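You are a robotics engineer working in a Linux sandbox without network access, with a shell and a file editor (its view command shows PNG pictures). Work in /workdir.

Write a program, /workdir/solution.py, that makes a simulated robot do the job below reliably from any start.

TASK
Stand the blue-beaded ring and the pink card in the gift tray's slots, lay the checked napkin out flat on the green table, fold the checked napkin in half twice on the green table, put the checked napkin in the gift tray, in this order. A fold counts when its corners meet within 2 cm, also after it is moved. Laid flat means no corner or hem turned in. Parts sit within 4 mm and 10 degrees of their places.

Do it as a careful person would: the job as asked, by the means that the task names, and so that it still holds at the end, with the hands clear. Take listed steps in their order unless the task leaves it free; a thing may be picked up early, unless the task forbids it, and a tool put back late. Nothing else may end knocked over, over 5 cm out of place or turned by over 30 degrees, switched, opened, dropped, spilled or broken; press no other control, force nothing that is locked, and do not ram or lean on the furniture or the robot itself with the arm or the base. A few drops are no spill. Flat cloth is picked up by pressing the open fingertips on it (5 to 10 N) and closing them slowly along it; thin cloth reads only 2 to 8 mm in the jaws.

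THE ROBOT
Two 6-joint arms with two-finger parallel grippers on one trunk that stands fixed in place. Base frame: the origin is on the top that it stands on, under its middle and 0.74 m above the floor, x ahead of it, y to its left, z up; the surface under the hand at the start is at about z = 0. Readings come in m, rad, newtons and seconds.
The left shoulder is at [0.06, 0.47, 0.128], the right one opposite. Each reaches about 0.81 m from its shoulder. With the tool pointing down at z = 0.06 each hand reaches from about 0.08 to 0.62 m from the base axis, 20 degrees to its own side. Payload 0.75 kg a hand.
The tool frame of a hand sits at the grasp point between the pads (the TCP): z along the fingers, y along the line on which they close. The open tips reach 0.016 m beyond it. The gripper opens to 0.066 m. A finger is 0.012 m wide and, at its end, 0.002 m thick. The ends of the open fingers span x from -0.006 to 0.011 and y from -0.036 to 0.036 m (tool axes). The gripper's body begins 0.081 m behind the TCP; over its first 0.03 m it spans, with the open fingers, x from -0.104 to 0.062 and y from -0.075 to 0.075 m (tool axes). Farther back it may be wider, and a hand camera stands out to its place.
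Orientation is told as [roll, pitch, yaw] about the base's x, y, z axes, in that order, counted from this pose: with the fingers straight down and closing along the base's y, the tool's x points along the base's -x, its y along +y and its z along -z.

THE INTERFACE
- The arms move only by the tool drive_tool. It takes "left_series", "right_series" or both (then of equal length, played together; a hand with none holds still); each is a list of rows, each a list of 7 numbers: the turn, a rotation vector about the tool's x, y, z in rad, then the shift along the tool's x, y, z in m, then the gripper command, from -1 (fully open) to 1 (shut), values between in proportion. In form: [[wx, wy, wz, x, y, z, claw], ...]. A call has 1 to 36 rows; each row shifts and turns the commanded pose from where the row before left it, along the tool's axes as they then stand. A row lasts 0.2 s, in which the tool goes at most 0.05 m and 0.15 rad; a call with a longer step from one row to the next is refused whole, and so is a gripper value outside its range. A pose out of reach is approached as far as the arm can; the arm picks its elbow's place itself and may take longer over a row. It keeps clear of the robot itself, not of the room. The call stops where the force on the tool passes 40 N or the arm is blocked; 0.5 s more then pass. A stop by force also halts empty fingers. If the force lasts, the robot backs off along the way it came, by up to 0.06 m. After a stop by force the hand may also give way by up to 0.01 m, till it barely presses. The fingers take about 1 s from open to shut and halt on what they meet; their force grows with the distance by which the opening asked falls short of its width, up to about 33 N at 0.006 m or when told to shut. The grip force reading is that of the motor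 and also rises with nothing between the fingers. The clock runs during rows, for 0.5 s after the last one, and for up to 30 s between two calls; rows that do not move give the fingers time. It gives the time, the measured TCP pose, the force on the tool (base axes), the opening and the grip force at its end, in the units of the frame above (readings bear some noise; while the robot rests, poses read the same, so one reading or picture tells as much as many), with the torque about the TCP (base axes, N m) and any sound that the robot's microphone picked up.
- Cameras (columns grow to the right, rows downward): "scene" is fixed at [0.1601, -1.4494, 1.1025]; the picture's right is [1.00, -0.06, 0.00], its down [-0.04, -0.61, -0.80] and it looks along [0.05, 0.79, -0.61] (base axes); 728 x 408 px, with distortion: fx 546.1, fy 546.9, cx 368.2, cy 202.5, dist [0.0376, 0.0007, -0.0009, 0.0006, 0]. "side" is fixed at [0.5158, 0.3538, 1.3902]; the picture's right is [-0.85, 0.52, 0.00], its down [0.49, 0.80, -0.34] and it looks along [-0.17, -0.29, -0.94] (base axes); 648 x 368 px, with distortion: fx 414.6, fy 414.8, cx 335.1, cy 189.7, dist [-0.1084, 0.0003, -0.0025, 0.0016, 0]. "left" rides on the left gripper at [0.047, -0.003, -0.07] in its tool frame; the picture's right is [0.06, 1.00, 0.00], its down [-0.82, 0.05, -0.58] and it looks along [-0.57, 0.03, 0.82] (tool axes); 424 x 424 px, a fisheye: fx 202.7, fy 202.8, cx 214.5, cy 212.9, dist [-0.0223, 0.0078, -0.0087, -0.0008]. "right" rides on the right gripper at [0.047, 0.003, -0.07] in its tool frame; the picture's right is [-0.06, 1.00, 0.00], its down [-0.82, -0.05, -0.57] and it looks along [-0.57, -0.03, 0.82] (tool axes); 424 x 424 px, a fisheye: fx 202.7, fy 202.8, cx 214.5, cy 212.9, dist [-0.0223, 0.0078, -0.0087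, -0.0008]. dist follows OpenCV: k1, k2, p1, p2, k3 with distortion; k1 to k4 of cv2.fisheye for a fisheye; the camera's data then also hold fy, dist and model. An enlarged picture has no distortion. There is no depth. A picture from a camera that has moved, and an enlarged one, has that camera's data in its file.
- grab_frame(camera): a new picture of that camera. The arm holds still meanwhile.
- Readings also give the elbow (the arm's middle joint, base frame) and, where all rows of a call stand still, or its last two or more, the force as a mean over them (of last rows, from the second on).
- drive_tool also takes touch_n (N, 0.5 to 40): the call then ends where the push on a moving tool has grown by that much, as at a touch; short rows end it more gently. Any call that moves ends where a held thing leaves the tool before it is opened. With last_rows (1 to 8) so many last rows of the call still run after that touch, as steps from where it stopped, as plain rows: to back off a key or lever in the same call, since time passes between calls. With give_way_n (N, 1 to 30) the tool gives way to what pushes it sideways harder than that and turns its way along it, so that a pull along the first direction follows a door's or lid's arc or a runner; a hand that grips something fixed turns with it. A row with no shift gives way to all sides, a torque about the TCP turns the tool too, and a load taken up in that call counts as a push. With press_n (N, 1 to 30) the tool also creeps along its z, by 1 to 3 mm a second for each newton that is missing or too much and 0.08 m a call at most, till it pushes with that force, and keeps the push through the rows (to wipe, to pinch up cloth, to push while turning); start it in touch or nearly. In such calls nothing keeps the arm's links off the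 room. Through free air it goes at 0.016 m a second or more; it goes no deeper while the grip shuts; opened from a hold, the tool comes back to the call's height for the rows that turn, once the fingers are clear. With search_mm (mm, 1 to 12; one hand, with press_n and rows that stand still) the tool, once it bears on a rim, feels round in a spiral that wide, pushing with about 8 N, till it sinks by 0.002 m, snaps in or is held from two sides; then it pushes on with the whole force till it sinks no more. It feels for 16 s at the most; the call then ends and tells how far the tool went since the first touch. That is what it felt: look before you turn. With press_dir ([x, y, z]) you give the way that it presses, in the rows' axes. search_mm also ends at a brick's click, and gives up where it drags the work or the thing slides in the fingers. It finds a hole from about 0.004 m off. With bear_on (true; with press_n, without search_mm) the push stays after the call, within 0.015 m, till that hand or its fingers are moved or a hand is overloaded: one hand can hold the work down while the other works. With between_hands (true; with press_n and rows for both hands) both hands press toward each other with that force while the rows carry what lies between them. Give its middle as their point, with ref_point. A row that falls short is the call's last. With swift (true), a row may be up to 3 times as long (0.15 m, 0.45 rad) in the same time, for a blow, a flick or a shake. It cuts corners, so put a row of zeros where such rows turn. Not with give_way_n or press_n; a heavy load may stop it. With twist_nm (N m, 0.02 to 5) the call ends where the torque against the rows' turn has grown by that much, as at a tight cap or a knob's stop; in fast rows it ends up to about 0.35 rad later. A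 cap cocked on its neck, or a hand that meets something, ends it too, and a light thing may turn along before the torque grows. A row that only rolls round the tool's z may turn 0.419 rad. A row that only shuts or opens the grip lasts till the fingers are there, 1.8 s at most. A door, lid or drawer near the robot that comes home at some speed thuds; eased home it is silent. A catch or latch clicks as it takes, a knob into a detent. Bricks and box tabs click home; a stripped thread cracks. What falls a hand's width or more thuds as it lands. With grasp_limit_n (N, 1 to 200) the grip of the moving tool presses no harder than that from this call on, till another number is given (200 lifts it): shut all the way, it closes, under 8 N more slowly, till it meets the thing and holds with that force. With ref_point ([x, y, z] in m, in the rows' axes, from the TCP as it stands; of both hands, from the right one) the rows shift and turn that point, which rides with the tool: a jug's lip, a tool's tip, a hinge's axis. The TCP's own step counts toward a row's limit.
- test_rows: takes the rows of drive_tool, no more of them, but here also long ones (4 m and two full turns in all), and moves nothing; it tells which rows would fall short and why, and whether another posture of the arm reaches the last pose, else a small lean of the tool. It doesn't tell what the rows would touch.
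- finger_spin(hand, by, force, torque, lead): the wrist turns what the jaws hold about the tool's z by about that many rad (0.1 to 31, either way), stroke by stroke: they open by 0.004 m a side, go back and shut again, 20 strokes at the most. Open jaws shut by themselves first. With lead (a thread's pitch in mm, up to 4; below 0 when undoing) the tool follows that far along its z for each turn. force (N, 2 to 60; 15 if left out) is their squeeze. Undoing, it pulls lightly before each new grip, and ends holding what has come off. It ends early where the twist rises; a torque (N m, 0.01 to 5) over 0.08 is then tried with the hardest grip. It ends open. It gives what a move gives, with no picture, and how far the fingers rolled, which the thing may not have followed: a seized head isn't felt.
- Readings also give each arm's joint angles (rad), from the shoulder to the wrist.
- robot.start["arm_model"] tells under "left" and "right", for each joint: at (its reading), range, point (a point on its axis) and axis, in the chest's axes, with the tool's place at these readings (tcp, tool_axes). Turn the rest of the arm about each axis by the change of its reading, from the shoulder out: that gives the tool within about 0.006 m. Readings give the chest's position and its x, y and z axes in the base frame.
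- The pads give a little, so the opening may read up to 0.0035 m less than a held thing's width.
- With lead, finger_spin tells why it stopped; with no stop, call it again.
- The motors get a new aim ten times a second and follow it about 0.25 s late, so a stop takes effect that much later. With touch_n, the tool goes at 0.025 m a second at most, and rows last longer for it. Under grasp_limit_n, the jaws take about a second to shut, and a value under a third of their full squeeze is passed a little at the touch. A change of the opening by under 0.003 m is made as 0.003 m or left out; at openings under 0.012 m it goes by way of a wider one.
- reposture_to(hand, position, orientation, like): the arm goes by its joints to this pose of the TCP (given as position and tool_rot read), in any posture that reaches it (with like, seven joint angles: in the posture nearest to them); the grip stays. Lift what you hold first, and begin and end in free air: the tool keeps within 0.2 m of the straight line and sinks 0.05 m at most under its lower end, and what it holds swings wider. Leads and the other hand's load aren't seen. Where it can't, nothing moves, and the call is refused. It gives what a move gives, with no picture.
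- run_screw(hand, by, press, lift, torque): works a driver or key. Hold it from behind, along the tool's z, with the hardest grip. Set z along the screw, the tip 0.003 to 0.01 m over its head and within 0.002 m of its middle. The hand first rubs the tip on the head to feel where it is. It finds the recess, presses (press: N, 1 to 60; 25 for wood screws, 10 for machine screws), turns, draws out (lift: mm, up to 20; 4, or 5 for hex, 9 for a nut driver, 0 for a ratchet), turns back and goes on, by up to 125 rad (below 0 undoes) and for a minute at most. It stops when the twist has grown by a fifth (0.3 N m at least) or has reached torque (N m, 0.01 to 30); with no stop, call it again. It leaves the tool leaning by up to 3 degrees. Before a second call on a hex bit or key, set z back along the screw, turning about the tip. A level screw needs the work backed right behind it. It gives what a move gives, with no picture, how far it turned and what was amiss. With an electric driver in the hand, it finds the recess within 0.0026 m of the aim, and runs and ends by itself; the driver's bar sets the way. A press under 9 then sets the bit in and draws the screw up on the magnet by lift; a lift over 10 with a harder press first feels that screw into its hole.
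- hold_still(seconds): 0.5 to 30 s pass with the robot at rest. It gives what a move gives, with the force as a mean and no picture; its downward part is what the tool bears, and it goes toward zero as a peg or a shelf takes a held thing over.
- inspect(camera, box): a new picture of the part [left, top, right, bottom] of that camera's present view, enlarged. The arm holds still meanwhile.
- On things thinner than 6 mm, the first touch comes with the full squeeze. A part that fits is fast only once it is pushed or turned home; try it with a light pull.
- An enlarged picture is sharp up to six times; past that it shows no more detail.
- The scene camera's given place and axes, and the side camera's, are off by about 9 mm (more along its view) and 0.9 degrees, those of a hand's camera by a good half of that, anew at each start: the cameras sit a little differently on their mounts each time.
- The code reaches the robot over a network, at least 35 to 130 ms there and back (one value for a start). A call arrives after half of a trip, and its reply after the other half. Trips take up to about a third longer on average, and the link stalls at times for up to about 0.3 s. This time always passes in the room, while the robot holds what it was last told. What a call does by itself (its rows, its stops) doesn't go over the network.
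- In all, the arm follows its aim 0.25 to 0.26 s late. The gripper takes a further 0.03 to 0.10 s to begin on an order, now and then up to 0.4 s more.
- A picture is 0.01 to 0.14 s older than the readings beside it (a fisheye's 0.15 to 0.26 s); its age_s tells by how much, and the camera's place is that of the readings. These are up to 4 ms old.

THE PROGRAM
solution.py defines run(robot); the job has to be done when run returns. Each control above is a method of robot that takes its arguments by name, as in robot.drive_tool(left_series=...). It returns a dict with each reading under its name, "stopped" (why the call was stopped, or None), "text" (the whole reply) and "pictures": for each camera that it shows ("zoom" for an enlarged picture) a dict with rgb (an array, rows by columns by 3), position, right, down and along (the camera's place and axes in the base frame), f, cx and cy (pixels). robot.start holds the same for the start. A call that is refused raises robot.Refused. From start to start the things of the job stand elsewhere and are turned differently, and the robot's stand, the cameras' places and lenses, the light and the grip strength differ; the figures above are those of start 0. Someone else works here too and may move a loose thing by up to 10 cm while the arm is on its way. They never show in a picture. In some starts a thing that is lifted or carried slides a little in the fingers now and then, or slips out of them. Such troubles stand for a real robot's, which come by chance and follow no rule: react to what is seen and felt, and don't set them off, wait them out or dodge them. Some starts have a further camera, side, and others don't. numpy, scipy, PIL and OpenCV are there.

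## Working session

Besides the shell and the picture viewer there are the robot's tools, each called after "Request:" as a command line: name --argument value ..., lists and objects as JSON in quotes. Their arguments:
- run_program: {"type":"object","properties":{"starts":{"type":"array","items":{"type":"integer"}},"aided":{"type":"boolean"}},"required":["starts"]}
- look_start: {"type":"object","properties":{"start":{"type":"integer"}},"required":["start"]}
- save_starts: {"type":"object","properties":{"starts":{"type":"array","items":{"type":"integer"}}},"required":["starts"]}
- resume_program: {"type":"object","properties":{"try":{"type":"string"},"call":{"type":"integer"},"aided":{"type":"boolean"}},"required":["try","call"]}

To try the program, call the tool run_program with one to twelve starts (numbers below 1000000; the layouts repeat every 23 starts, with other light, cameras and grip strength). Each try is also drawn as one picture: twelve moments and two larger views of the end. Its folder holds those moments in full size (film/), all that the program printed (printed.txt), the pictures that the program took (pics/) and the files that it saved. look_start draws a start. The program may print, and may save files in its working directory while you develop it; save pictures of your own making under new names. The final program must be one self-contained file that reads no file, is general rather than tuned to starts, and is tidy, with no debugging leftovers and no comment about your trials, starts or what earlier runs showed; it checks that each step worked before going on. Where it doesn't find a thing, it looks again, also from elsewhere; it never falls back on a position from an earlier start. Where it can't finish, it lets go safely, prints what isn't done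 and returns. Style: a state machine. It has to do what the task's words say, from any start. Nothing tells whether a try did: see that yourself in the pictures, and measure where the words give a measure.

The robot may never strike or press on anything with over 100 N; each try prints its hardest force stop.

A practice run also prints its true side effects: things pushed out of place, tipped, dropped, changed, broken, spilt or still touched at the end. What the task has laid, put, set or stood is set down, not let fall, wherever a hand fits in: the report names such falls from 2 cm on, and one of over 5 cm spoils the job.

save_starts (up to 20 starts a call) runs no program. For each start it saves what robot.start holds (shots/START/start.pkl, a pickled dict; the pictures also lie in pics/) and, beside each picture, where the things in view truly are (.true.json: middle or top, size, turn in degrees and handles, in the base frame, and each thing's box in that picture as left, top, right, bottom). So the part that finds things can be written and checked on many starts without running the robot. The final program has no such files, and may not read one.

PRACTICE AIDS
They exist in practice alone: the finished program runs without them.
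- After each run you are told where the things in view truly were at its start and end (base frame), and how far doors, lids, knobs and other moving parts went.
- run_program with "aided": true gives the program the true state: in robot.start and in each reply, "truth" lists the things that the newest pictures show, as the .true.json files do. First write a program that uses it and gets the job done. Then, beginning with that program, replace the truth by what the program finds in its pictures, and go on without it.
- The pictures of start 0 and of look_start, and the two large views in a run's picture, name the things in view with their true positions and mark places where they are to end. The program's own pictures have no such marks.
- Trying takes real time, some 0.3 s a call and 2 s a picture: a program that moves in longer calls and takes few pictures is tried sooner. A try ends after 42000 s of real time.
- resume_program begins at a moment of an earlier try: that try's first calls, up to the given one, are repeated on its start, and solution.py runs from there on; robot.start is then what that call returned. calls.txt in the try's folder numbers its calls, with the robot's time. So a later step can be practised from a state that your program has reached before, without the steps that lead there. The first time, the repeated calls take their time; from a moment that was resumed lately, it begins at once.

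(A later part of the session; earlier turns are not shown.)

```bash
cd /workdir && cat src/i_job.py dev/job.py dev/dry.sh
```

```text
from h_parts import *

# ---------------------------------------------------------------------------- the job

BENCH_SIDE = np.array([0.19, 0.26, 0.0])        # round here the things are looked for first

# A state may be entered so often; after a trouble in it the job goes on in the fallback state.
State = namedtuple("State", "visits fallback")
STATES = {"survey": State(3, "survey"),
          "ring": State(14, "ring"),
          "card": State(10, "card"),
          "stand_back": State(5, "stand_back"),
          "clear_table": State(4, "clear_table"),
          "inspect_napkin": State(70, "inspect_napkin"),
          "flatten": State(45, "inspect_napkin"),
          "first_fold": State(10, "inspect_napkin"),
          "second_fold": State(8, "inspect_napkin"),
          "stow_napkin": State(6, "inspect_napkin"),
          "block_back": State(5, "block_back")}
STEPS = ["stand the ring in its slot", "stand the card in its slot", "lay the napkin out flat",
         "fold the napkin twice", "put the napkin in the tray"]


class Job:
    """The job as a state machine. Each state is a method that does a step and returns the next state."""

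    def __init__(self, robot):
        self.body = Body(robot)
        self.room, self.left, self.right = self.body.room, self.body.left, self.body.right
        self.visits = Counter()
        self.done = 0               # of the STEPS
        self.unsure = set()         # things to look for anew before they are handled
        self.tray = None            # its x, y and yaw
        self.napkin = BENCH         # where it was last seen or laid
        self.top = None             # its last view
        self.folds = 0              # begun since it last lay flat
        self.used = []              # places of the last pinches

    def run(self, state="survey"):
        while state and self.visits[state] < STATES[state].visits:
            self.visits[state] += 1
            LOG('state', state)
            try:
                state = getattr(self, state)()
            except (Trouble, self.body.robot.Refused) as trouble:
                print(f"{state}: {trouble}")
                LOG('trouble', trouble)
                self.recover(trouble)
                state = STATES[state].fallback
        self.finish()

    # ------------------------------------------------------------------------ states

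    def survey(self):
        """Calibrate the arms and their cameras on the table and the tray, and find the things."""
        body, room = self.body, self.room
        for arm in body.arms:
            body.synchronise(arm)
        pictures = survey(body, 0.02 * (self.visits["survey"] - 1))
        tray = guess_tray(pictures)
        if tray is None:
            raise Trouble("the tray is not in view")
        table, tray, miss = calibrate(body.arms, pictures, tray)
        LOG('calibrated', table, tray, miss)
        if miss > 0.6:
            raise Trouble("the pictures don't agree")
        room.table = table
        self.note_tray(tray)
        body.greens = {arm: np.median([p.green for p in pictures if p.arm is arm], axis=0) for arm in body.arms}
        pictures = [picture for picture in pictures if picture.arm is self.left]
        for name in ("ring", "full stand", "block"):
            frame = spot(room, name, pictures, BENCH_SIDE, 0.5)
            if frame is None:
                find(body, name, BENCH_SIDE)
            else:
                note_place(room, name, frame)
        room.boxes.pop("napkin", None)
        heap = TopView(pictures, room, 0.02)
        centre, size, degrees = cv2.minAreaRect(heap.outline[:, :2].astype(np.float32))
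        self.napkin = heap.middle
        room.boxes["napkin"] = Box(at_height(centre, 0), np.radians(degrees), size, 0.08)
        return "ring"

    def ring(self):
        """One move of the ring: onto its foot, to the right hand, or into its slot."""
        body, slot = self.body, self.slot("ring")
        frame, places = self.locate("ring"), hand_over_places(self.room, "ring")
        if has_fallen(frame):
            arms = sorted(body.arms, key=lambda arm: norm(frame.p - arm.shoulder))
            if not any(bring(body, arm, "fallen ring", places) for arm in arms):
                raise Trouble("the fallen ring is out of reach")
            return "ring"
        if norm((frame.p - self.right.shoulder)[:2]) > 0.6 and bring(body, self.left, "ring", places):
            return "ring"
        slot = slot_in(body, self.right, "ring", slot)
        if slot is None:
            if not bring(body, self.left, "ring", places):
                raise Trouble("the ring is out of reach")
            return "ring"
        seen = measure(body, self.right, "ring", shifted(slot, SLOT_FLOOR * Z), LOOSE)
        if seen is None:
            raise Trouble("the ring is not in its slot")
        note_place(self.room, "ring", seen)
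        if not is_seated(seen, slot):
            return "ring"
        self.done = 1
        return "card"

    def card(self):
        """One move of the card: in its stand to the right hand, or from there into its slot."""
        body, slot = self.body, self.slot("card")
        if self.right.cargo is None:
            self.locate("card")
        slot = slot_in(body, self.right, "card", slot)
        if slot is None:
            if not bring(body, self.left, "full stand", hand_over_places(self.room, "stand")):
                drag_stand(body, self.left)
            return "card"
        seen = card_in_slot(body, self.right, slot)
        if seen is None or not is_seated(seen, slot):
            raise Trouble("the card is not in its slot")
        self.done = 2
        return "stand_back"

    def stand_back(self):
        return "clear_table" if self.put_back("stand") else "stand_back"

    def clear_table(self):
        """Move the ring's block aside if the napkin would sweep over it."""
        self.unsure.add("block")
        frame = self.locate("block")
        if box_distance(WORK, rectangle(frame.p, bearing(frame.R[:, 0]), BLOCK.size, 0.0)).min() < 0.005:
            if not any(bring(self.body, arm, "block", places_aside(self.room, frame)) for arm in self.body.arms):
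                raise Trouble("the block is out of reach")
            return "clear_table"
        del self.room.boxes["napkin"]
        return "inspect_napkin"

    def inspect_napkin(self):
        """See how the napkin lies, and go on from there."""
        top = self.top = see_napkin(self.body, self.napkin)
        self.napkin, folds = top.middle, folds_of(top)
        LOG('napkin', top, folds)
        if self.folds == 2 and lies_in(top, self.room.boxes["bed"]):
            self.done = 5
            return "block_back"
        if folds is None or folds > self.folds or box_distance(WORK, top.outline).max() > 0.1:
            self.done = 2
            return "flatten"
        self.done = 3 + folds // 2
        return ("first_fold", "second_fold", "stow_napkin")[folds]

    def flatten(self):
        """Spread the napkin by the likeliest hem; if none shows, trail it out by a corner."""
        body, top, used = self.body, self.top, self.used
        self.folds = 0
        hems = [hem._replace(merit=hem.merit - 0.3 * sum(staleness(grip.p, used) for grip in hem.grips))
                for hem in (top.hems() if top.area > 0.036 else [])]
        for hem in sorted(hems, key=lambda hem: -hem.merit)[:6]:
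            lay = hem.merit > 0.55 and plan_spread(body, hem.grips, top.middle)
            if lay:
                LOG('hem', hem)
                self.used = used[-4:] + [grip.p for grip in hem.grips]
                self.used, self.napkin = spread(body, lay), BENCH
                return "inspect_napkin"
        poses, path = plan_trail(body, top, used)
        LOG('trail', poses)
        self.used = used[-4:] + [pose.p for pose in poses.values()]
        pinch(body, poses)
        self.napkin = BENCH
        body.follow(path, step=0.033, free=False, skip=["bed"])
        release(body, list(poses))
        self.used = []
        return "inspect_napkin"

    def first_fold(self):
        return self.fold_once(fold_grips(self.top.quad()[0], X, 0.013), np.array([0.24, 0.0, 0.0]), X, 0.03)

    def second_fold(self):
        corners = self.top.quad()[0]
        along = max(np.diff(corners[:3], axis=0), key=norm)
        return self.fold_once(fold_grips(corners, along, 0.018), np.array([0.305, -0.03, 0.0]), Y, 0.012)

    def stow_napkin(self):
        self.note_tray(find_tray(self.body, self.tray))
        bed = self.room.boxes["bed"]
        stow(self.body, self.top.quad()[0], bed)
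        self.napkin = bed.centre
        return "inspect_napkin"

    def block_back(self):
        return None if self.put_back("block") else "block_back"

    # ------------------------------------------------------------------------ helpers of the states

    def note_tray(self, tray):
        self.tray = tray
        self.room.boxes.update({name: in_tray(tray, box) for name, box in TRAY_PARTS.items()})

    def slot(self, name):
        if "tray" in self.unsure:
            self.note_tray(find_tray(self.body, self.tray))
            self.unsure.remove("tray")
        return frame_of(in_tray(self.tray, SLOTTED[name]))

    def locate(self, name):
        """A thing's frame; after a trouble it is looked for anew."""
        place = ITEMS[name].place
        if place in self.unsure:
            find(self.body, name, self.room.frames[place].p)
            self.unsure.remove(place)
        return self.room.frames[place]

    def is_home(self, name):
        home = self.room.homes.get(name)
        off = home and compose(inverse(home), self.room.frames[name])
        return home is None or (norm(off.p) < 0.043 and off.R[0, 0] > 0.94)

    def put_back(self, name):
        """Stand a block where it was first grasped, or as near as a hand gets; tells whether it is seen there."""
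        if not self.is_home(name):
            self.locate(name)
            goals = away_from(self.left, shifted(self.room.homes[name], 0.012 * Z), (0, 0.012, 0.024, 0.036))
            arm = next((arm for arm in self.body.arms if bring(self.body, arm, name, goals)), None)
            seen = arm and measure(self.body, arm, name, self.room.frames[name])
            if not seen:
                raise Trouble(f"the {name} is not back in its place")
            note_place(self.room, name, seen)
        return self.is_home(name)

    def fold_once(self, grips, edge, back, stroke):
        lay = plan_fold(self.body, grips, self.top.middle, edge, back)
        if lay is None:
            self.folds = -1
            raise NoWay("the napkin can't be folded where it lies")
        self.folds = folds_of(self.top) + 1
        fold(self.body, lay, stroke)
        self.napkin = edge + 0.07 * back
        return "inspect_napkin"

    def attempt(self, action, *arguments):
        """Do something that may fail without further harm; tells whether it worked."""
        try:
            action(*arguments)
            return True
        except (Trouble, self.body.robot.Refused) as trouble:
            LOG('trouble', trouble)
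            print(f"while letting go: {trouble}")
            return False

    def recover(self, trouble, keep_card=True):
        """Set down what the hands hold, and raise them. A card is kept, as it can't be picked off the table."""
        body = self.body
        self.unsure |= {"ring", "stand", "block"} | ({"tray"} if "slot" in str(trouble) else set())
        for arm in body.arms:
            if not isinstance(trouble, (Stopped, NoWay)):
                arm.push = np.zeros(3)
            if arm.cargo and (isinstance(trouble, Lost) or arm.gap < arm.cargo.grasp.width - 0.006):
                name, arm.cargo, frame = arm.cargo.name, None, compose(arm.pose, arm.cargo.held)
                if name != "card":
                    note_place(self.room, name, level(frame, 0.0))
            if arm.cargo and not (keep_card and arm.cargo.name == "card"):
                self.attempt(carry, body, arm, hand_over_places(self.room, arm.cargo.name))
                self.attempt(put_down, body, arm)
        holders = [arm for arm in body.arms if holds_cloth(arm)]
        for arm in body.arms:
            if arm.cargo is None and arm not in holders and arm.pose.p[2] < 0.1:
                self.attempt(body.grip, {arm: max(arm.width, DEEP_BITE)})
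                self.attempt(withdraw, body, [arm])
        if holders:
            self.napkin = at_height(holders[0].pose.p, 0)
            self.attempt(lower_cloth, body, holders)
            self.attempt(release, body, holders)

    def finish(self):
        """Let go, put back what was moved aside, clear the hands and tell what is not done."""
        if self.done < len(STEPS):
            self.recover(Trouble("giving up"), keep_card=False)
            for name in ("stand", "block") if self.done > 1 else ():
                self.attempt(self.put_back, name)
        self.attempt(self.body.travel, {arm: arm.parked for arm in self.body.arms})
        left = STEPS[self.done:] + [f"put the {name} back" for name in ("stand", "block") if not self.is_home(name)]
        print("Not done: " + "; ".join(left) + "." if left else "All done.")


def run(robot):
    Job(robot).run()
"""dev wrapper: the job with logging against the truth"""
from aided import *
import i_job
from i_job import *
NAMES={'ring':'blue-beaded ring','fallen ring':'blue-beaded ring','card':'pink card','stand':'card stand','block':'ring block','full stand':'card stand'}
def tr(d,n):
    t=d.truth.get(NAMES[n]); return '%s %s y%.0f t%.0f'%(n,(np.array(t['centre'])*1e3).round().astype(int),t['yaw'],t['tilt']) if t else ''
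def ntr(d):
    t=d.truth.get('checked napkin')
    if not t or 'own_corners' not in t: return None,''
    C=np.array(t['own_corners']); D=norm(C[:,None]-C)*1e3
    s='open %.2f top %.0f'%(t['lies_open'],t['top_z']*1e3)
    if D.max()<60: s+=' worst %.0f '%D.max()+' '.join(str((c*1e3).round().astype(int)) for c in C[np.argsort(-C[:,2])])
    elif np.sort(D,1)[:,1].max()<50: s+=' pairs %.0f %.0f '%(np.sort(D,1)[:,1].min(),np.sort(D,1)[:,1].max())+' '.join(str((c*1e3).round().astype(int)) for c in C[np.lexsort((-C[:,2],C[:,1]>C[:,1].mean()))])
    return C,s
def hook(d,job,verbose=1):
    b=job.body; cur=['ring']; store=[]; os.makedirs('v',exist_ok=True); last={}
    def dump(name,obj):
        b.robot=None; pickle.dump(obj,open(name,'wb')); b.robot=d
    def peek():
        if d.truth: d.inspect(camera='right',box=[150,150,270,270])
    import g_cloth
    if not hasattr(g_cloth,'ov0'): g_cloth.ov0=g_cloth.overview
    def ov(body,c):
        last['pics']=g_cloth.ov0(body,c); return last['pics']
    g_cloth.overview=ov
    def log(tag,*a):
        if tag=='state':
            print(f'{d.n} t{d.t:.0f} == {a[0]}')
            if a[0]!='inspect_napkin': dump(f'c{d.n:03d}.pkl',(d.n,d.start,d.truth,job,a[0]))
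        elif tag=='trouble':
            import traceback; print('   at','<'.join(f'{f.name}:{f.lineno}' for f in traceback.extract_tb(a[0].__traceback__)[:0:-1]))
        elif tag=='fit':
            p,name,f,q,f0=a; cv2.imwrite(f'v/{d.n:03d}_{name.replace(" ","")}_{p.arm.name}.png',fitpic(p)[...,::-1])
            if name in NAMES: cur[0]=name
            dump(f'v/{d.n:03d}_fit.pkl',(b,name,p.arm.name,p.data,p.q,p.width,f0,f,dict(d.truth)))
            print(f' {d.n} fit {p.arm.name[0]} {name} {told(f,f0)} q{q:.2f}', '|',tr(d,cur[0]))
        elif tag=='gripped': print(f' {d.n} gripped {a[0].gap} lean {np.degrees(np.arccos(-a[0].pose.R[2,2])):.0f}')
        elif tag in('at','down'): print(f' {d.n} {tag}',told(a[1]))
        elif tag=='slot': peek(); print(f' {d.n} {a[1]}',told(a[2]),a[0].force.round(),'|',tr(d,cur[0]))
        elif tag=='any ring': print(f' {d.n} any ring',told(a[0]),round(a[1],2),'|',tr(d,'ring'))
        elif tag=='napkin':
            tv=a[0]; C,s=ntr(d); q,dev=tv.quad(); last['tv']=tv; last['C']=C; last['f']=f'v/{d.n:03d}_top.png'
            print(f' {d.n} NAP area {tv.area:.4f} dev {dev*1e3:.0f} sides',(norm(np.roll(q,-1,0)-q)*1e3).round().astype(int),'folds',a[1],'|',s)
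            cv2.imwrite(last['f'],draw(tv,C)); dump(f'v/{d.n:03d}_top.pkl',(b,[(p.arm.name,p.data,p.q,p.width) for p in last['pics']],C))
        elif tag in('hem','trail'):
            pts=[g.p for g in a[0].grips] if tag=='hem' else [p.p for p in a[0].values()]
            print(f' {d.n} {tag}',round(a[0].merit,2) if tag=='hem' else [x.name for x in a[0]],*[(p[:2]*1e3).round().astype(int) for p in pts])
            cv2.imwrite(last['f'],draw(last['tv'],last['C'],pts))
        elif tag=='press': last['press']=[((x.pose.p-P.p)*1e3).round(1).tolist() for x,P in a[0].items()]
        elif tag=='shut': last['shut']=[x.gap for x in a[0]]
        elif tag=='lifted': print(f' {d.n} pinch',last['press'],last['shut'],[x.gap for x in a[0]])
        elif tag=='taut': print(f' {d.n} span {a[0]:.3f} -> {a[1]:.3f}',[x.gap for x in b.arms])
        elif tag=='laid':
            if job.folds>0: peek(); print(f' {d.n} laid',ntr(d)[1])
        elif tag in('calibrated','tray'): print(' ',tag,*a)
    HOOK[0]=log
def report(d): print('END',int(d.t),'calls',d.n,*[tr(d,n) for n in('ring','card','stand','block')],ntr(d)[1])
def whole(robot):
    d=begin(robot); job=Job(d); d.body=job.body; hook(d,job); job.run(); report(d)
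def go_on(robot,path,state=None):
    d=begin(robot); d.n,d.start,T,job,st=pickle.load(open(path,'rb')); d.truth={**T,**d.truth}; d.body=job.body; job.body.robot=d
    hook(d,job); return d,job,state or st
#!/bin/bash
cd /workdir/dev; export OMP_NUM_THREADS=1 OPENBLAS_NUM_THREADS=1
echo "$@" | tr ' ' '\n' | xargs -P2 -I{} sh -c 'python dry.py {} 2>&1 | grep -v "CHECK\|^\[" | cut -c1-330 | tr "\n" " " | sed "s/\(end [0-9]*\).*/\1/; s/=== start//"; echo' | grep . | sort -n
```

```bash
cd /workdir && cat src/a_head.py src/b_arm.py
```

```text
"""Pack the gift tray: ring and card into their slots, napkin spread, folded twice and laid in.

Lengths are in metres and angles in radians, all in the base frame unless a name says otherwise.
A hand's pose has the tool's axes and lies between the fingertips.
"""
import itertools
from collections import Counter, namedtuple

import cv2
import numpy as np
from scipy import ndimage
from scipy.optimize import least_squares
from scipy.spatial.transform import Rotation

X, Y, Z = np.eye(3)
OPEN = 0.066                                # widest opening of the jaws
TIP = np.array([0.0035, 0.0, 0.016])        # middle of the fingertips, in the tool frame
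DOWN = np.diag([-1.0, 1.0, -1.0])           # tool axes with the fingers straight down


HOOK = [lambda *a, **k: None]  # dev
LOG = lambda *a, **k: HOOK[0](*a, **k)  # dev


class Trouble(Exception):
    """A step did not work out."""


class Unseen(Trouble):
    """A thing is not in the pictures."""


class NoWay(Trouble):
    """A move was not made, for lack of reach or room."""


class Stopped(Trouble):
    """The robot ended a move early."""


class Lost(Stopped):
    """What a hand held has left it."""


# ---------------------------------------------------------------------------- geometry

Pose = namedtuple("Pose", "p R")


def norm(v):
    return np.linalg.norm(v, axis=-1)


def unit(v):
    v = np.asarray(v, float)
    return v / np.maximum(norm(v), 1e-12)[..., None]


def rot(w):
    return cv2.Rodrigues(np.asarray(w, float))[0]


def rotvec(R):
    return Rotation.from_matrix(R).as_rotvec()


def nearest_rotation(M):
    u, _, v = np.linalg.svd(M)
    return u @ v


def wrap(angle, period=2 * np.pi):
    return (angle + period / 2) % period - period / 2


def heading(angle):
    return np.array([np.cos(angle), np.sin(angle), 0.0])


def bearing(v):
    return np.arctan2(v[1], v[0])


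def at_height(p, z):
    return np.array([p[0], p[1], z], float)


def attitude(yaw, lean=0.0, toward=None):
    """Tool axes turned by yaw about the vertical, the fingers leaning toward a bearing."""
    toward = yaw if toward is None else toward
    return rot(lean * heading(toward - np.pi / 2)) @ rot(yaw * Z) @ DOWN


def yaw_of(R):
    """The yaw that attitude() takes to give these axes."""
    M = R @ DOWN
    return np.arctan2(M[1, 0] - M[0, 1], M[0, 0] + M[1, 1])


def compose(a, b):
    """Pose b, told in a's axes, in the frame that a is told in."""
    return Pose(a.p + a.R @ b.p, a.R @ b.R)


def inverse(a):
    return Pose(-a.R.T @ a.p, a.R.T)


def shifted(pose, by):
    return Pose(pose.p + by, pose.R)


def backed(pose, by):
    """A hand's pose, drawn back along its fingers."""
    return shifted(pose, -by * pose.R[:, 2])


def blend(a, b, t):
    return Pose(a.p + (b.p - a.p) * t, rot(rotvec(b.R @ a.R.T) * t) @ a.R)


def rectangle(centre, yaw, size, z):
    """Corners, counter-clockwise, of a level rectangle whose first side runs along yaw."""
    signs = np.array([[-1, -1], [1, -1], [1, 1], [-1, 1]]) * np.asarray(size) / 2
    return at_height(centre, z) + signs @ [heading(yaw), heading(yaw + np.pi / 2)]
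from a_head import *

# ---------------------------------------------------------------------------- arms


class Arm:
    """One arm: its kinematics, the errors of its readings, and what it was last told."""

    JOINTS = [0, 1, 3, 4, 5, 6]
    # Spread of the errors: joint zeros, place and tilt of the base, place and turn of the camera.
    SPREAD = np.array([0.03] * 6 + [0.003] * 3 + [0.003] * 2 + [0.006] * 3 + [0.007] * 3)
    STIFFNESS = np.array([200.0, 400.0, 190.0, 50.0, 50.0, 20.0])       # of the joints, N m per rad
    # Balls that enclose the gripper's body and camera: x, y, z from the fingertips, and radius.
    HAND = np.array([[0.045, 0.0, -0.09, 0.025], [-0.09, 0.0, -0.112, 0.022], [-0.045, 0.0, -0.125, 0.035],
                     [0.0, 0.055, -0.12, 0.03], [0.0, -0.055, -0.12, 0.03], [0.0, 0.0, -0.14, 0.045]])
    FINGER = np.array([[-0.005, 0.016, -0.068, 0.026], [-0.003, 0.011, -0.04, 0.018], [-0.001, 0.005, -0.015, 0.011]])
    SOLID = 16                                                          # so many balls come before the fingers'
    NO_BALLS = np.zeros((0, 4))

    def __init__(self, start, name):
        self.name = name
        self.side = 1 if name == "left" else -1
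        model = start["arm_model"][name]
        chest, axes = np.array(start["chest position"]), np.array(start["chest axes"])
        self.zero = np.array(model["at"])[self.JOINTS]
        self.limits = np.array(model["range"])[self.JOINTS]
        self.points = np.array(model["point"])[self.JOINTS] @ axes + chest
        self.axes = unit(np.array(model["axis"])[self.JOINTS] @ axes)
        R = nearest_rotation((np.array(model["tool_axes"]) @ axes).T)
        self.tool = Pose(np.array(model["tcp"]) @ axes + chest + R @ TIP, R)
        self.shoulder = self.points[1]
        self.errors = np.zeros(len(self.SPREAD))
        self.read(start)
        self.mount = compose(inverse(self.reading), camera_pose(start["pictures"][name]))
        self.bias, self.push = np.zeros(6), np.zeros(3)
        self.cargo = None                   # the rigid thing in the hand
        self.width = OPEN if self.gap > OPEN - 0.003 else self.gap
        self.take_reading_as_command()

    def read(self, reply):
        R = Rotation.from_euler("xyz", reply[self.name + "_tool_rot"]).as_matrix() @ DOWN
        self.reading = Pose(reply[self.name + "_position"] + R @ TIP, R)
        self.q = self.joints_of(self.reading, np.array(reply[self.name + "_joint angles"])[self.JOINTS])
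        self.gap = reply[self.name + "_grip_width"]
        self.force = np.array(reply.get(self.name + "_mean force", reply[self.name + "_force"]))

    def take_reading_as_command(self):
        self.command, self.goal, self.way = self.reading, self.q, np.zeros(6)

    def chain(self, q):
        """Tool pose, and a point and the direction of each joint's axis, at these joint angles."""
        R, t = np.eye(3), np.zeros(3)
        points, axes = np.empty((6, 3)), np.empty((6, 3))
        for j in range(6):
            points[j], axes[j] = R @ self.points[j] + t, R @ self.axes[j]
            R = R @ rot(self.axes[j] * (q[j] - self.zero[j]))
            t = points[j] - R @ self.points[j]
        return Pose(R @ self.tool.p + t, R @ self.tool.R), points, axes

    def invert(self, pose, seed):
        """Joint angles next to the seed that come nearest to a pose, and by how much they miss it."""
        q = np.array(seed, float)
        for _ in range(25):
            (p, R), points, axes = self.chain(q)
            miss = np.r_[pose.p - p, 0.2 * rotvec(pose.R @ R.T)]
            if norm(miss) < 1e-6:
                break
            J = np.r_[np.cross(axes, p - points).T, 0.2 * axes.T]
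            step = np.linalg.solve(J.T @ J + 1e-6 * np.eye(6), J.T @ miss)
            q += step * min(1.0, 0.5 / np.abs(step).max())
        return q, norm(miss)

    def joints_of(self, reading, seed):
        q, miss = self.invert(reading, seed)
        return q if miss < 1e-4 and np.abs(q - seed).max() < 0.005 else np.array(seed)

    def pose_at(self, q, errors=None):
        """Where the tool truly is when the joints read q."""
        e = self.errors if errors is None else errors
        p, R = self.chain(q + e[:6])[0]
        tilt = rot([e[9], e[10], 0.0])
        return Pose(self.shoulder + tilt @ (p - self.shoulder) + e[6:9], tilt @ R)

    def mount_with(self, errors):
        return Pose(self.mount.p + errors[11:14], rot(errors[14:17]) @ self.mount.R)

    def camera_at(self, q, errors=None):
        e = self.errors if errors is None else errors
        return compose(self.pose_at(q, e), self.mount_with(e))

    @property
    def parked(self):
        """Joint angles at which the arm is out of the other one's way."""
        return self.solve(self.upright(np.array([0.34, 0.44 * self.side, 0.24]), -0.5 * self.side))

    @property
    def load(self):
        """Balls round the cargo."""
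        return self.cargo.balls if self.cargo else self.NO_BALLS

    @property
    def pose(self):
        return self.pose_at(self.q)

    @property
    def aim(self):
        return self.pose_at(self.goal)

    def balls(self, q):
        """Centres and radii of balls that enclose the arm, its fingers and its load."""
        (p, R), points, axes = self.chain(q + self.errors[:6])
        shoulder, elbow, wrist = points[[1, 2, 4]]
        knee = elbow + 0.06 * np.sign(self.axes[1] @ np.cross(self.tool.p - self.shoulder, Z)) * unit(
            np.cross(axes[1], elbow - shoulder))
        finger = self.FINGER + [0, self.width / 2, 0, 0]
        hand = np.r_[self.HAND, finger, finger * [1, -1, 1, 1], self.load]
        centres = np.r_[np.linspace(shoulder, knee, 5)[1:], np.linspace(elbow, wrist, 6), p + hand[:, :3] @ R.T]
        return centres, np.r_[[0.045] * 10, hand[:, 3]]

    def posture_for(self, pose):
        """A first guess of the joint angles: elbow up, forearm unrolled, wrist bent down."""
        out = pose.p - 0.216 * pose.R[:, 2] - self.shoulder
        sense = self.axes[0, 2]
        q = np.array([sense * bearing(out), 0.0, 1.5, 0.0, 1.5, 0.0])
        R = self.chain(q)[0].R
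        swing = np.cross(R[:, 2], pose.R[:, 2])
        R = rot(unit(swing) * np.arctan2(norm(swing), R[:, 2] @ pose.R[:, 2])) @ R
        q[5] = np.sign(self.axes[5] @ self.tool.R[:, 2]) * rotvec(R.T @ pose.R)[2]
        return q

    def solve(self, pose, seed=None):
        """The joint readings at which the tool truly has this pose, or None if it can't."""
        e = self.errors
        untilt = rot([-e[9], -e[10], 0.0])
        ideal = Pose(self.shoulder + untilt @ (pose.p - self.shoulder - e[6:9]), untilt @ pose.R)
        q, miss = self.invert(ideal, self.posture_for(ideal) if seed is None else seed + e[:6])
        q -= e[:6]
        if seed is None:
            q[5] = wrap(q[5])
        return q if miss < 1e-4 and self.margin(q) > 0 else None

    def upright(self, tip, yaw, least=0.0):
        """The pose at a point that leans outward no more than the arm needs to reach it."""
        upper, fore, hand = norm(np.diff([self.shoulder, self.points[2], self.points[4], self.tool.p], axis=0))
        out, leans = tip - self.shoulder, np.arange(least, 1.75, 0.02)
        far, high = norm(out[:2]) - hand * np.sin(leans), out[2] + hand * np.cos(leans)
        span = np.hypot(far, high)
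        dip = np.arccos(np.clip((span ** 2 + fore ** 2 - upper ** 2) / (2 * span * fore), -1, 1))
        bend = np.pi / 2 - leans + np.arctan2(high, far) - dip
        strain = np.maximum(span - upper - fore + 0.036, 0) * 30 + np.maximum(bend - self.limits[4, 1] + 0.2, 0)
        return Pose(np.asarray(tip, float), attitude(yaw, leans[np.argmin(strain + 0.3 * leans)], bearing(out)))

    def margin(self, q):
        """How far a posture is from the joints' ends, a straight elbow and a straight wrist."""
        ends = min((q - self.limits[:, 0]).min(), (self.limits[:, 1] - q).min()) - 0.05
        return min(ends, q[2] - 0.4, q[4] - 0.2)

    def lead(self, q):
        """By how much the joints' command has to lead them against sag and friction, and to push."""
        (p, _), points, axes = self.chain(q)
        reach = norm((points[4] - self.shoulder)[:2])
        sag = np.array([0.0, -0.05 * reach, -0.0045, 0.0, -0.0015, 0.0])
        friction = np.array([0.0033, 0.009 + 0.018 * reach, 0.006, 0.0025, 0.003, 0.005])
        return self.bias + sag + self.way * friction + np.cross(axes, p - points) @ self.push / self.STIFFNESS

    def learn(self):
        """At rest in free air: take up a part of what the joints that moved fell short of their goal."""
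        short = 0.6 * np.clip(self.goal - self.q, -0.02, 0.02) * (np.abs(self.way) == 1)
        self.bias, self.goal = self.bias + short, self.goal - short

    def order(self, q, width):
        """The pose to command next, so that the joints go to q, and the gripper's value for this width."""
        self.way = np.clip(self.way + (q - self.goal) / 0.001, -1, 1)
        self.goal, self.width = q, width
        self.command = self.chain(q + self.lead(q))[0]
        return self.command, np.clip(1 - 2 * width / OPEN, -1, 1)


def drive_row(old, new, claw):
    shift, turn = compose(inverse(old), new)
    return [float(v) for v in np.r_[rotvec(turn), shift + TIP - turn @ TIP, claw]]


def rows_between(a, b, step, turn):
    """How many rows it takes from one pose to another."""
    return int(max(1, np.ceil(norm(b.p - a.p) / step), np.ceil(norm(rotvec(b.R @ a.R.T)) / turn)))


def camera_pose(data):
    axes = np.array([data["right"], data["down"], data["along"]], float)
    return Pose(np.array(data["position"], float), nearest_rotation(axes.T))
```

```bash
cd /workdir && cat src/e_body.py; cat dev/dry.py; ls dev
```

```text
from d_calib import *

# ---------------------------------------------------------------------------- motion

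ROW_SHIFT, ROW_TURN, ROWS = 0.038, 0.125, 36    # longest row that is planned, and rows in a call
CEILING = 0.075                                 # hands that travel keep above this
ARM_BASE = np.array([0.119, 0.08])              # radius and height of the room that an arm's base takes

Box = namedtuple("Box", "centre yaw size top")
Choice = namedtuple("Choice", "cost pose q")


def outside(beyond):
    """Distance from a solid, given how far a point lies beyond its faces."""
    return norm(np.maximum(beyond, 0)) + np.minimum(beyond.max(-1), 0)


def box_distance(box, points):
    local = (points - at_height(box.centre, 0)) @ rot(box.yaw * Z)
    return outside(np.abs(local) - [box.size[0] / 2, box.size[1] / 2, box.top])


class Room:
    """What the arms have to keep clear of. Walls may rise from the table's far and left edges."""

    def __init__(self, shoulders):
        self.shoulders = shoulders
        self.table = np.array([0.0, 0.72, 0.57, 0.07, 0.6])
        self.frames, self.homes = {}, {}    # of the loose things: where they are, and where they were first grasped
        self.boxes = {"mast": Box(-0.02 * X, 0.0, (0.09, 0.045), 1.0),
                      "mast's foot": Box(np.zeros(3), 0.0, (0.1, 0.1), 0.1)}

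    def distance(self, points, skip=()):
        """How far points are from the walls and the things on the table."""
        gaps = [self.table[1 + k] - 0.005 - points @ heading(self.table[0] + k * np.pi / 2) for k in (0, 1)]
        gaps += [outside(np.stack([norm((points - p)[..., :2]), points[..., 2]], -1) - ARM_BASE) for p in self.shoulders]
        return np.min(gaps + [box_distance(box, points) for name, box in self.boxes.items() if name not in skip], axis=0)

    def on_table(self, points):
        """How far points are inside the table's edges."""
        return np.min([self.table[1 + k] - points @ heading(self.table[0] + k * np.pi / 2) for k in range(4)], axis=0)

    def clearance(self, balls, floor=0.0, skip=()):
        """Least gap of an arm's balls to the room; its fingers may touch the table, but no raised floor."""
        centres, radii = balls
        above = (centres[:, 2] - radii - floor)[:None if floor else Arm.SOLID]
        return min((self.distance(centres, skip) - radii).min(), above.min())


def gap_between(balls, others):
    return (norm(balls[0][:, None] - others[0]) - balls[1][:, None] - others[1]).min()


class Body:
    """Moves both arms by poses that the hands truly are to have, and takes pictures."""

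    def __init__(self, robot):
        self.robot = robot
        self.left, self.right = self.arms = [Arm(robot.start, name) for name in ("left", "right")]
        self.room = Room([arm.shoulder for arm in self.arms])
        self.greens = {}

    def other(self, arm):
        return self.right if arm is self.left else self.left

    def note(self, reply):
        for arm in self.arms:
            arm.read(reply)
        return reply

    def synchronise(self, arm):
        """Make the arm's commanded pose known, by sending it to where it is."""
        p, R = arm.reading
        turn = Rotation.from_matrix(R @ DOWN).as_euler("xyz")
        arm.take_reading_as_command()
        self.note(self.robot.reposture_to(hand=arm.name, position=(p - R @ TIP).tolist(),
                                          orientation=turn.tolist(), like=np.insert(arm.q, 2, 0.0).tolist()))

    def clearance(self, postures, floor=0.0, skip=()):
        """Least gap of the arms at these joint angles to the room and to the other arm."""
        balls = {arm: arm.balls(postures.get(arm, arm.goal)) for arm in self.arms}
        gaps = [self.room.clearance(balls[arm], floor, skip) for arm in postures]
        return min(gaps if "arms" in skip else gaps + [gap_between(*balls.values()) - 0.01])

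    def ranked(self, arm, poses, costs=None, skip=()):
        """Those poses that the arm has reach and room for, with their cost and joint angles, easiest first."""
        choices = []
        for pose, cost in zip(poses, np.zeros(len(poses)) if costs is None else costs):
            q = arm.solve(pose)
            room = -1 if q is None else self.room.clearance(arm.balls(q), skip=skip)
            if room > 0.003:
                cost += (np.exp(-room / 0.015) + np.exp(-arm.margin(q) / 0.15) + 0.5 * (1 + pose.R[2, 2])
                         + 0.05 * norm(q - arm.goal) + 0.03 * q[5] ** 2)
                choices.append(Choice(cost, pose, q))
        return sorted(choices, key=lambda choice: choice.cost)

    def play(self, tracks, free=True, **options):
        """Run tracks, each a list of joint angles and openings; a short one waits at its end."""
        series = {arm: [] for arm in tracks}
        for i in range(max(len(track) for track in tracks.values())):
            steps = {arm: (arm.command, *arm.order(*track[min(i, len(track) - 1)])) for arm, track in tracks.items()}
            parts = max(rows_between(old, new, 0.047, 0.145) for old, new, _ in steps.values())
            for arm, (old, new, claw) in steps.items():
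                poses = [blend(old, new, k / parts) for k in range(parts + 1)]
                series[arm] += [drive_row(a, b, claw) for a, b in zip(poses, poses[1:])]
        for first in range(0, max(map(len, series.values())), ROWS):
            reply = self.note(self.robot.drive_tool(
                **{arm.name + "_series": rows[first:first + ROWS] for arm, rows in series.items()}, **options))
            if reply["stopped"] or "approached as far as" in reply["text"]:
                for arm in tracks:
                    arm.push = np.zeros(3)
                    self.synchronise(arm)
                why = reply["stopped"] or "a row fell short"
                raise Lost(why) if "left the tool" in why else Stopped(why)
        for arm in tracks if free else ():
            arm.learn()

    def plan(self, paths, starts, step=ROW_SHIFT, skip=()):
        """Joint angles, row by row, that take the hands in straight lines through equally long lists of poses."""
        corners = {arm: [arm.pose_at(starts[arm])] + list(path) for arm, path in paths.items()}
        least = min(0.0, self.clearance(starts, skip=skip) - 0.002)
        rows = [starts]
        for k in range(min(map(len, paths.values()))):
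            count = max(rows_between(*corner[k:k + 2], step, ROW_TURN) for corner in corners.values())
            for t in np.arange(1, count + 1) / count:
                poses = {arm: blend(*corner[k:k + 2], t) for arm, corner in corners.items()}
                rows.append({arm: arm.solve(pose, rows[-1][arm]) for arm, pose in poses.items()})
                if any(q is None for q in rows[-1].values()) or self.clearance(rows[-1], skip=skip) < least:
                    raise NoWay(f"no way through {[pose.p.round(2).tolist() for pose in poses.values()]}")
        return {arm: [row[arm] for row in rows[1:]] for arm in paths}

    def run(self, plans, widths=None, rest=0, **options):
        self.play({arm: [(q, (widths or {}).get(arm, arm.width)) for q in plan + plan[-1:] * rest]
                   for arm, plan in plans.items()}, **options)

    def follow(self, paths, step=ROW_SHIFT, skip=(), **options):
        self.run(self.plan(paths, {arm: arm.goal for arm in paths}, step, skip), **options)

    def move(self, poses, **options):
        self.follow({arm: [pose] for arm, pose in poses.items()}, **options)

    def swing(self, stops):
        """Joint angles, row by row, that pass through these postures with each joint at an even pace."""
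        rows = []
        for a, b in zip(stops, stops[1:]):
            ways = [[arm.pose_at(q) for q in np.linspace(a[arm], b[arm], 7)] for arm in a]
            pace = max(max(norm(v.p - u.p) / ROW_SHIFT, norm(rotvec(v.R @ u.R.T)) / ROW_TURN)
                       for way in ways for u, v in zip(way, way[1:]))
            count = max(1, int(np.ceil(6 * pace)))
            rows += [{arm: a[arm] + (b[arm] - a[arm]) * (i + 1) / count for arm in a} for i in range(count)]
        return rows

    def detours(self, starts, ends):
        """Lists of postures to pass through, the simplest first."""
        def raised(postures, by):
            found = {arm: arm.solve(arm.upright(pose.p + by * Z, yaw_of(pose.R)), q)
                     for arm, q in postures.items() for pose in [arm.pose_at(q)]}
            return {arm: postures[arm] if q is None else q for arm, q in found.items()}

        yield []
        for by in (0.06, 0.15):
            first, last = raised(starts, by), raised(ends, by)
            yield from ([first], [last], [first, last])
            for arm in starts if len(starts) > 1 else ():
                yield [first, {**first, arm: last[arm]}, last]
        aside = {arm: np.r_[arm.parked[:5], (starts[arm][5] + ends[arm][5]) / 2] for arm in starts}
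        for arm in starts:
            yield [first, {**first, arm: aside[arm]}, {**last, arm: aside[arm]}, last]
        yield [first, aside, last]
        rng = np.random.default_rng(0)
        for _ in range(60):
            via = {arm: (first[arm] + last[arm]) / 2 + rng.normal(0, 0.35, 6) * [1, 1, 1, 0.5, 1, 1] for arm in starts}
            if all(arm.margin(q) > 0 for arm, q in via.items()):
                yield from ([via], [first, via, last])

    def travel(self, postures, widths=None, rest=1, skip=()):
        """Take the arms to these joint angles by a way that is well clear of everything."""
        starts = {arm: arm.goal for arm in postures}
        at_start, at_end = (self.clearance(stop, CEILING, skip) - 0.003 for stop in (starts, postures))
        for vias in self.detours(starts, postures):
            rows = self.swing([starts, *vias, postures])
            if all(self.clearance(row, CEILING, skip) > min(0.02, at_start + 0.003 * i,
                                                            at_end + 0.003 * (len(rows) - 1 - i))
                   for i, row in enumerate(rows)):
                return self.run({arm: [row[arm] for row in rows] for arm in postures}, widths, rest)
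        raise NoWay("no free way for the arms")

    def alone(self, arm, q):
        """Postures for this arm at q, with the other one out of the way."""
        return {arm: q, self.other(arm): self.other(arm).parked}

    def settle(self, poses, tolerance=0.001, tries=3, skip=()):
        """Move in free air, and correct till the fingertips are within a tolerance."""
        for _ in range(tries):
            poses = {arm: pose for arm, pose in poses.items() if norm(arm.pose.p - pose.p) > tolerance}
            if poses:
                self.move(poses, rest=1, skip=skip)

    def bear_down(self, arms, force):
        """From just above, lower the fingertips till they sink no more, and press with this force."""
        for arm in arms:
            arm.push = -force * Z
        for _ in range(10):
            heights = {arm: arm.pose.p[2] for arm in arms}
            self.play({arm: [(arm.goal, arm.width)] * 2 for arm in arms}, free=False)
            arms = [arm for arm in arms if heights[arm] - arm.pose.p[2] > 0.0008]
            if not arms:
                return
            for arm in arms:
                sunk = shifted(arm.chain(arm.goal)[0], (arm.pose.p[2] - heights[arm]) * Z)
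                arm.goal = arm.invert(sunk, arm.goal)[0]
        raise Trouble("the fingertips found nothing to bear on")

    def grip(self, widths, pace=None, **options):
        """Set the openings; with a pace, by about so much in each row."""
        count = 1 if pace is None else max(1, int(max(abs(w - arm.width) for arm, w in widths.items()) / pace))
        self.play({arm: [(arm.goal + 0.0003 * ((count - 1 - i) % 2), arm.width + (w - arm.width) * (i + 1) / count)
                         for i in range(count)] for arm, w in widths.items()}, free=False, **options)

    def look(self, arm):
        data = self.robot.grab_frame(camera=arm.name)["pictures"][arm.name]
        return Picture(arm, data, self.greens.get(arm))

    def zoom(self, arm, point, radius):
        """An enlarged picture of a ball around a point."""
        view = View(self.robot.start["pictures"][arm.name], arm.camera_at(arm.q))
        half = view.focal[0] * np.arctan2(radius, norm(point - view.p))
        box = np.clip(view.project(point) + [[-half], [half]], 0, 2 * view.centre.min())
        data = self.robot.inspect(camera=arm.name, box=[int(v) for v in box.ravel()])["pictures"]["zoom"]
        return Picture(arm, data, self.greens.get(arm))


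# Tips' x, y (toward the arm's own side) and z, the tool's yaw (inward) and lean, and the lean's bearing.
SURVEY = {"left": [(0.38, 0.33, 0.24, 0.3, 0.0, 0.3), (0.33, 0.34, 0.18, -0.9, 0.0, 0.0),
                   (0.36, 0.25, 0.16, 0.9, -0.3, 0.9), (0.30, 0.22, 0.20, 2.3, -0.1, 0.9),
                   (0.24, 0.12, 0.17, 2.6, 0.2, 2.0), (0.33, 0.00, 0.20, 1.5, 0.35, 1.2),
                   (0.42, -0.08, 0.15, 1.3, 0.75, 1.0), (0.27, -0.12, 0.16, 1.0, 0.7, 1.2)],
          "right": [(0.36, 0.16, 0.22, 0.9, 0.3, 0.9), (0.27, 0.14, 0.17, 2.4, 0.0, 0.9),
                    (0.26, 0.36, 0.24, 0.0, -0.2, 0.5), (0.38, 0.30, 0.14, -0.7, 0.0, 0.0),
                    (0.31, 0.32, 0.17, 0.9, -0.35, 0.6), (0.45, 0.36, 0.19, 0.1, -0.1, 0.3),
                    (0.33, 0.42, 0.20, -1.4, 0.2, -0.8), (0.42, 0.42, 0.13, 2.0, 0.3, 1.5)]}


def survey(body, higher):
    """Pictures of the table from a round of postures, raised by so much."""
    pictures = []
    for stop in zip(*(SURVEY[arm.name] for arm in body.arms)):
        postures = {}
        for arm, (x, y, z, yaw, lean, toward) in zip(body.arms, stop):
            postures[arm] = arm.solve(Pose(np.array([x, arm.side * y, z + higher]),
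                                           attitude(-arm.side * yaw, lean, -arm.side * toward)))
        body.travel(postures, widths=dict.fromkeys(body.arms, OPEN))
        pictures += [body.look(arm) for arm in body.arms]
    return pictures
"""kinematic dry run of the rigid part of the job"""
import sys,os; sys.path[:0]=['/workdir','/workdir/dev','/workdir/src']
from fake import *
from job import *
import h_parts,f_things
def dry(k):
    robot=Fake(k); d=Dev(robot); job=Job(d); b=robot.body=job.body; room=b.room
    for a in b.arms: b.synchronise(a)
    survey(b,0)
    T=d.truth; t=T['green table_top']['top']; room.table=np.array([0,0.745,t[1]+0.62,0.08,0.62-t[1]]); job.note_tray(np.r_[T['gift tray']['centre'][:2],0])
    for n in('ring','full stand','block'):
        t=T[NAMES[n]]; note_place(room,n,Pose(at_height(t['centre'],0),rot(np.radians(t['yaw'])*Z)))
    c=np.array(T['checked napkin']['corners']); (x,y),size,ang=cv2.minAreaRect(c[:,:2].astype(np.float32)); room.boxes['napkin']=Box(np.array([x,y,0]),np.radians(ang),size,0.08)
    h_parts.refine=lambda p,f,*a,**k:(f,1.0); i_job.find=lambda *a:None; i_job.find_tray=lambda b,t:t
    g=b.grip
    def grip(w,*a,**k):
        g(w,*a,**k)
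        for arm,v in w.items(): arm.gap={0.046:0.057,0.019:0.03,0.025:0.036,0:0.0003,0.006:0.017}.get(round(v,3),v) if not k else v
    b.grip=grip; b.bear_down=lambda *a:None
    def log(tag,*a):
        if tag=='state': print(a[0][:2],end=' ')
        if tag=='gripped': print('%s%.0f'%(a[0].name[0],np.degrees(np.arccos(-a[0].pose.R[2,2]))),end=' ')
        if tag=='trouble':
            import traceback; print('   at','<'.join(f'{f.name}:{f.lineno}' for f in traceback.extract_tb(a[0].__traceback__)[:0:-1]))
    HOOK[0]=log
    def skip(): job.done=5; return 'block_back'
    job.inspect_napkin=skip
    for s in STATES: STATES[s]=STATES[s]._replace(visits=3)
    t0=time.time(); job.run('ring')
    print({n:int(1e3*norm(room.frames[n].p-h.p)) for n,h in room.homes.items() if n!='ring'},'t',int(robot.t),'cpu',int(time.time()-t0))
for k in map(int,sys.argv[1:]):
    print('=== start',k); dry(k)
__pycache__
aided.py
base.py
brief.sh
cam.py
dry.py
dry.sh
edgefit.py
fake.py
fingerfit.py
fric.py
gf2.py
glob_fit.py
harness.py
job.py
kin.py
last.sh
parts.py
t_cal.py
t_col.py
t_col2.py
t_col3.py
t_dims.py
t_find.py
t_fing.py
t_fit.py
t_grain.py
t_lie2.py
t_lie_grasp.py
t_lying.py
t_map.py
t_near.py
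t_pat.py
t_plan.py
t_reach.py
t_rect.py
t_view.py
test_calib_offline.py
two.py
```

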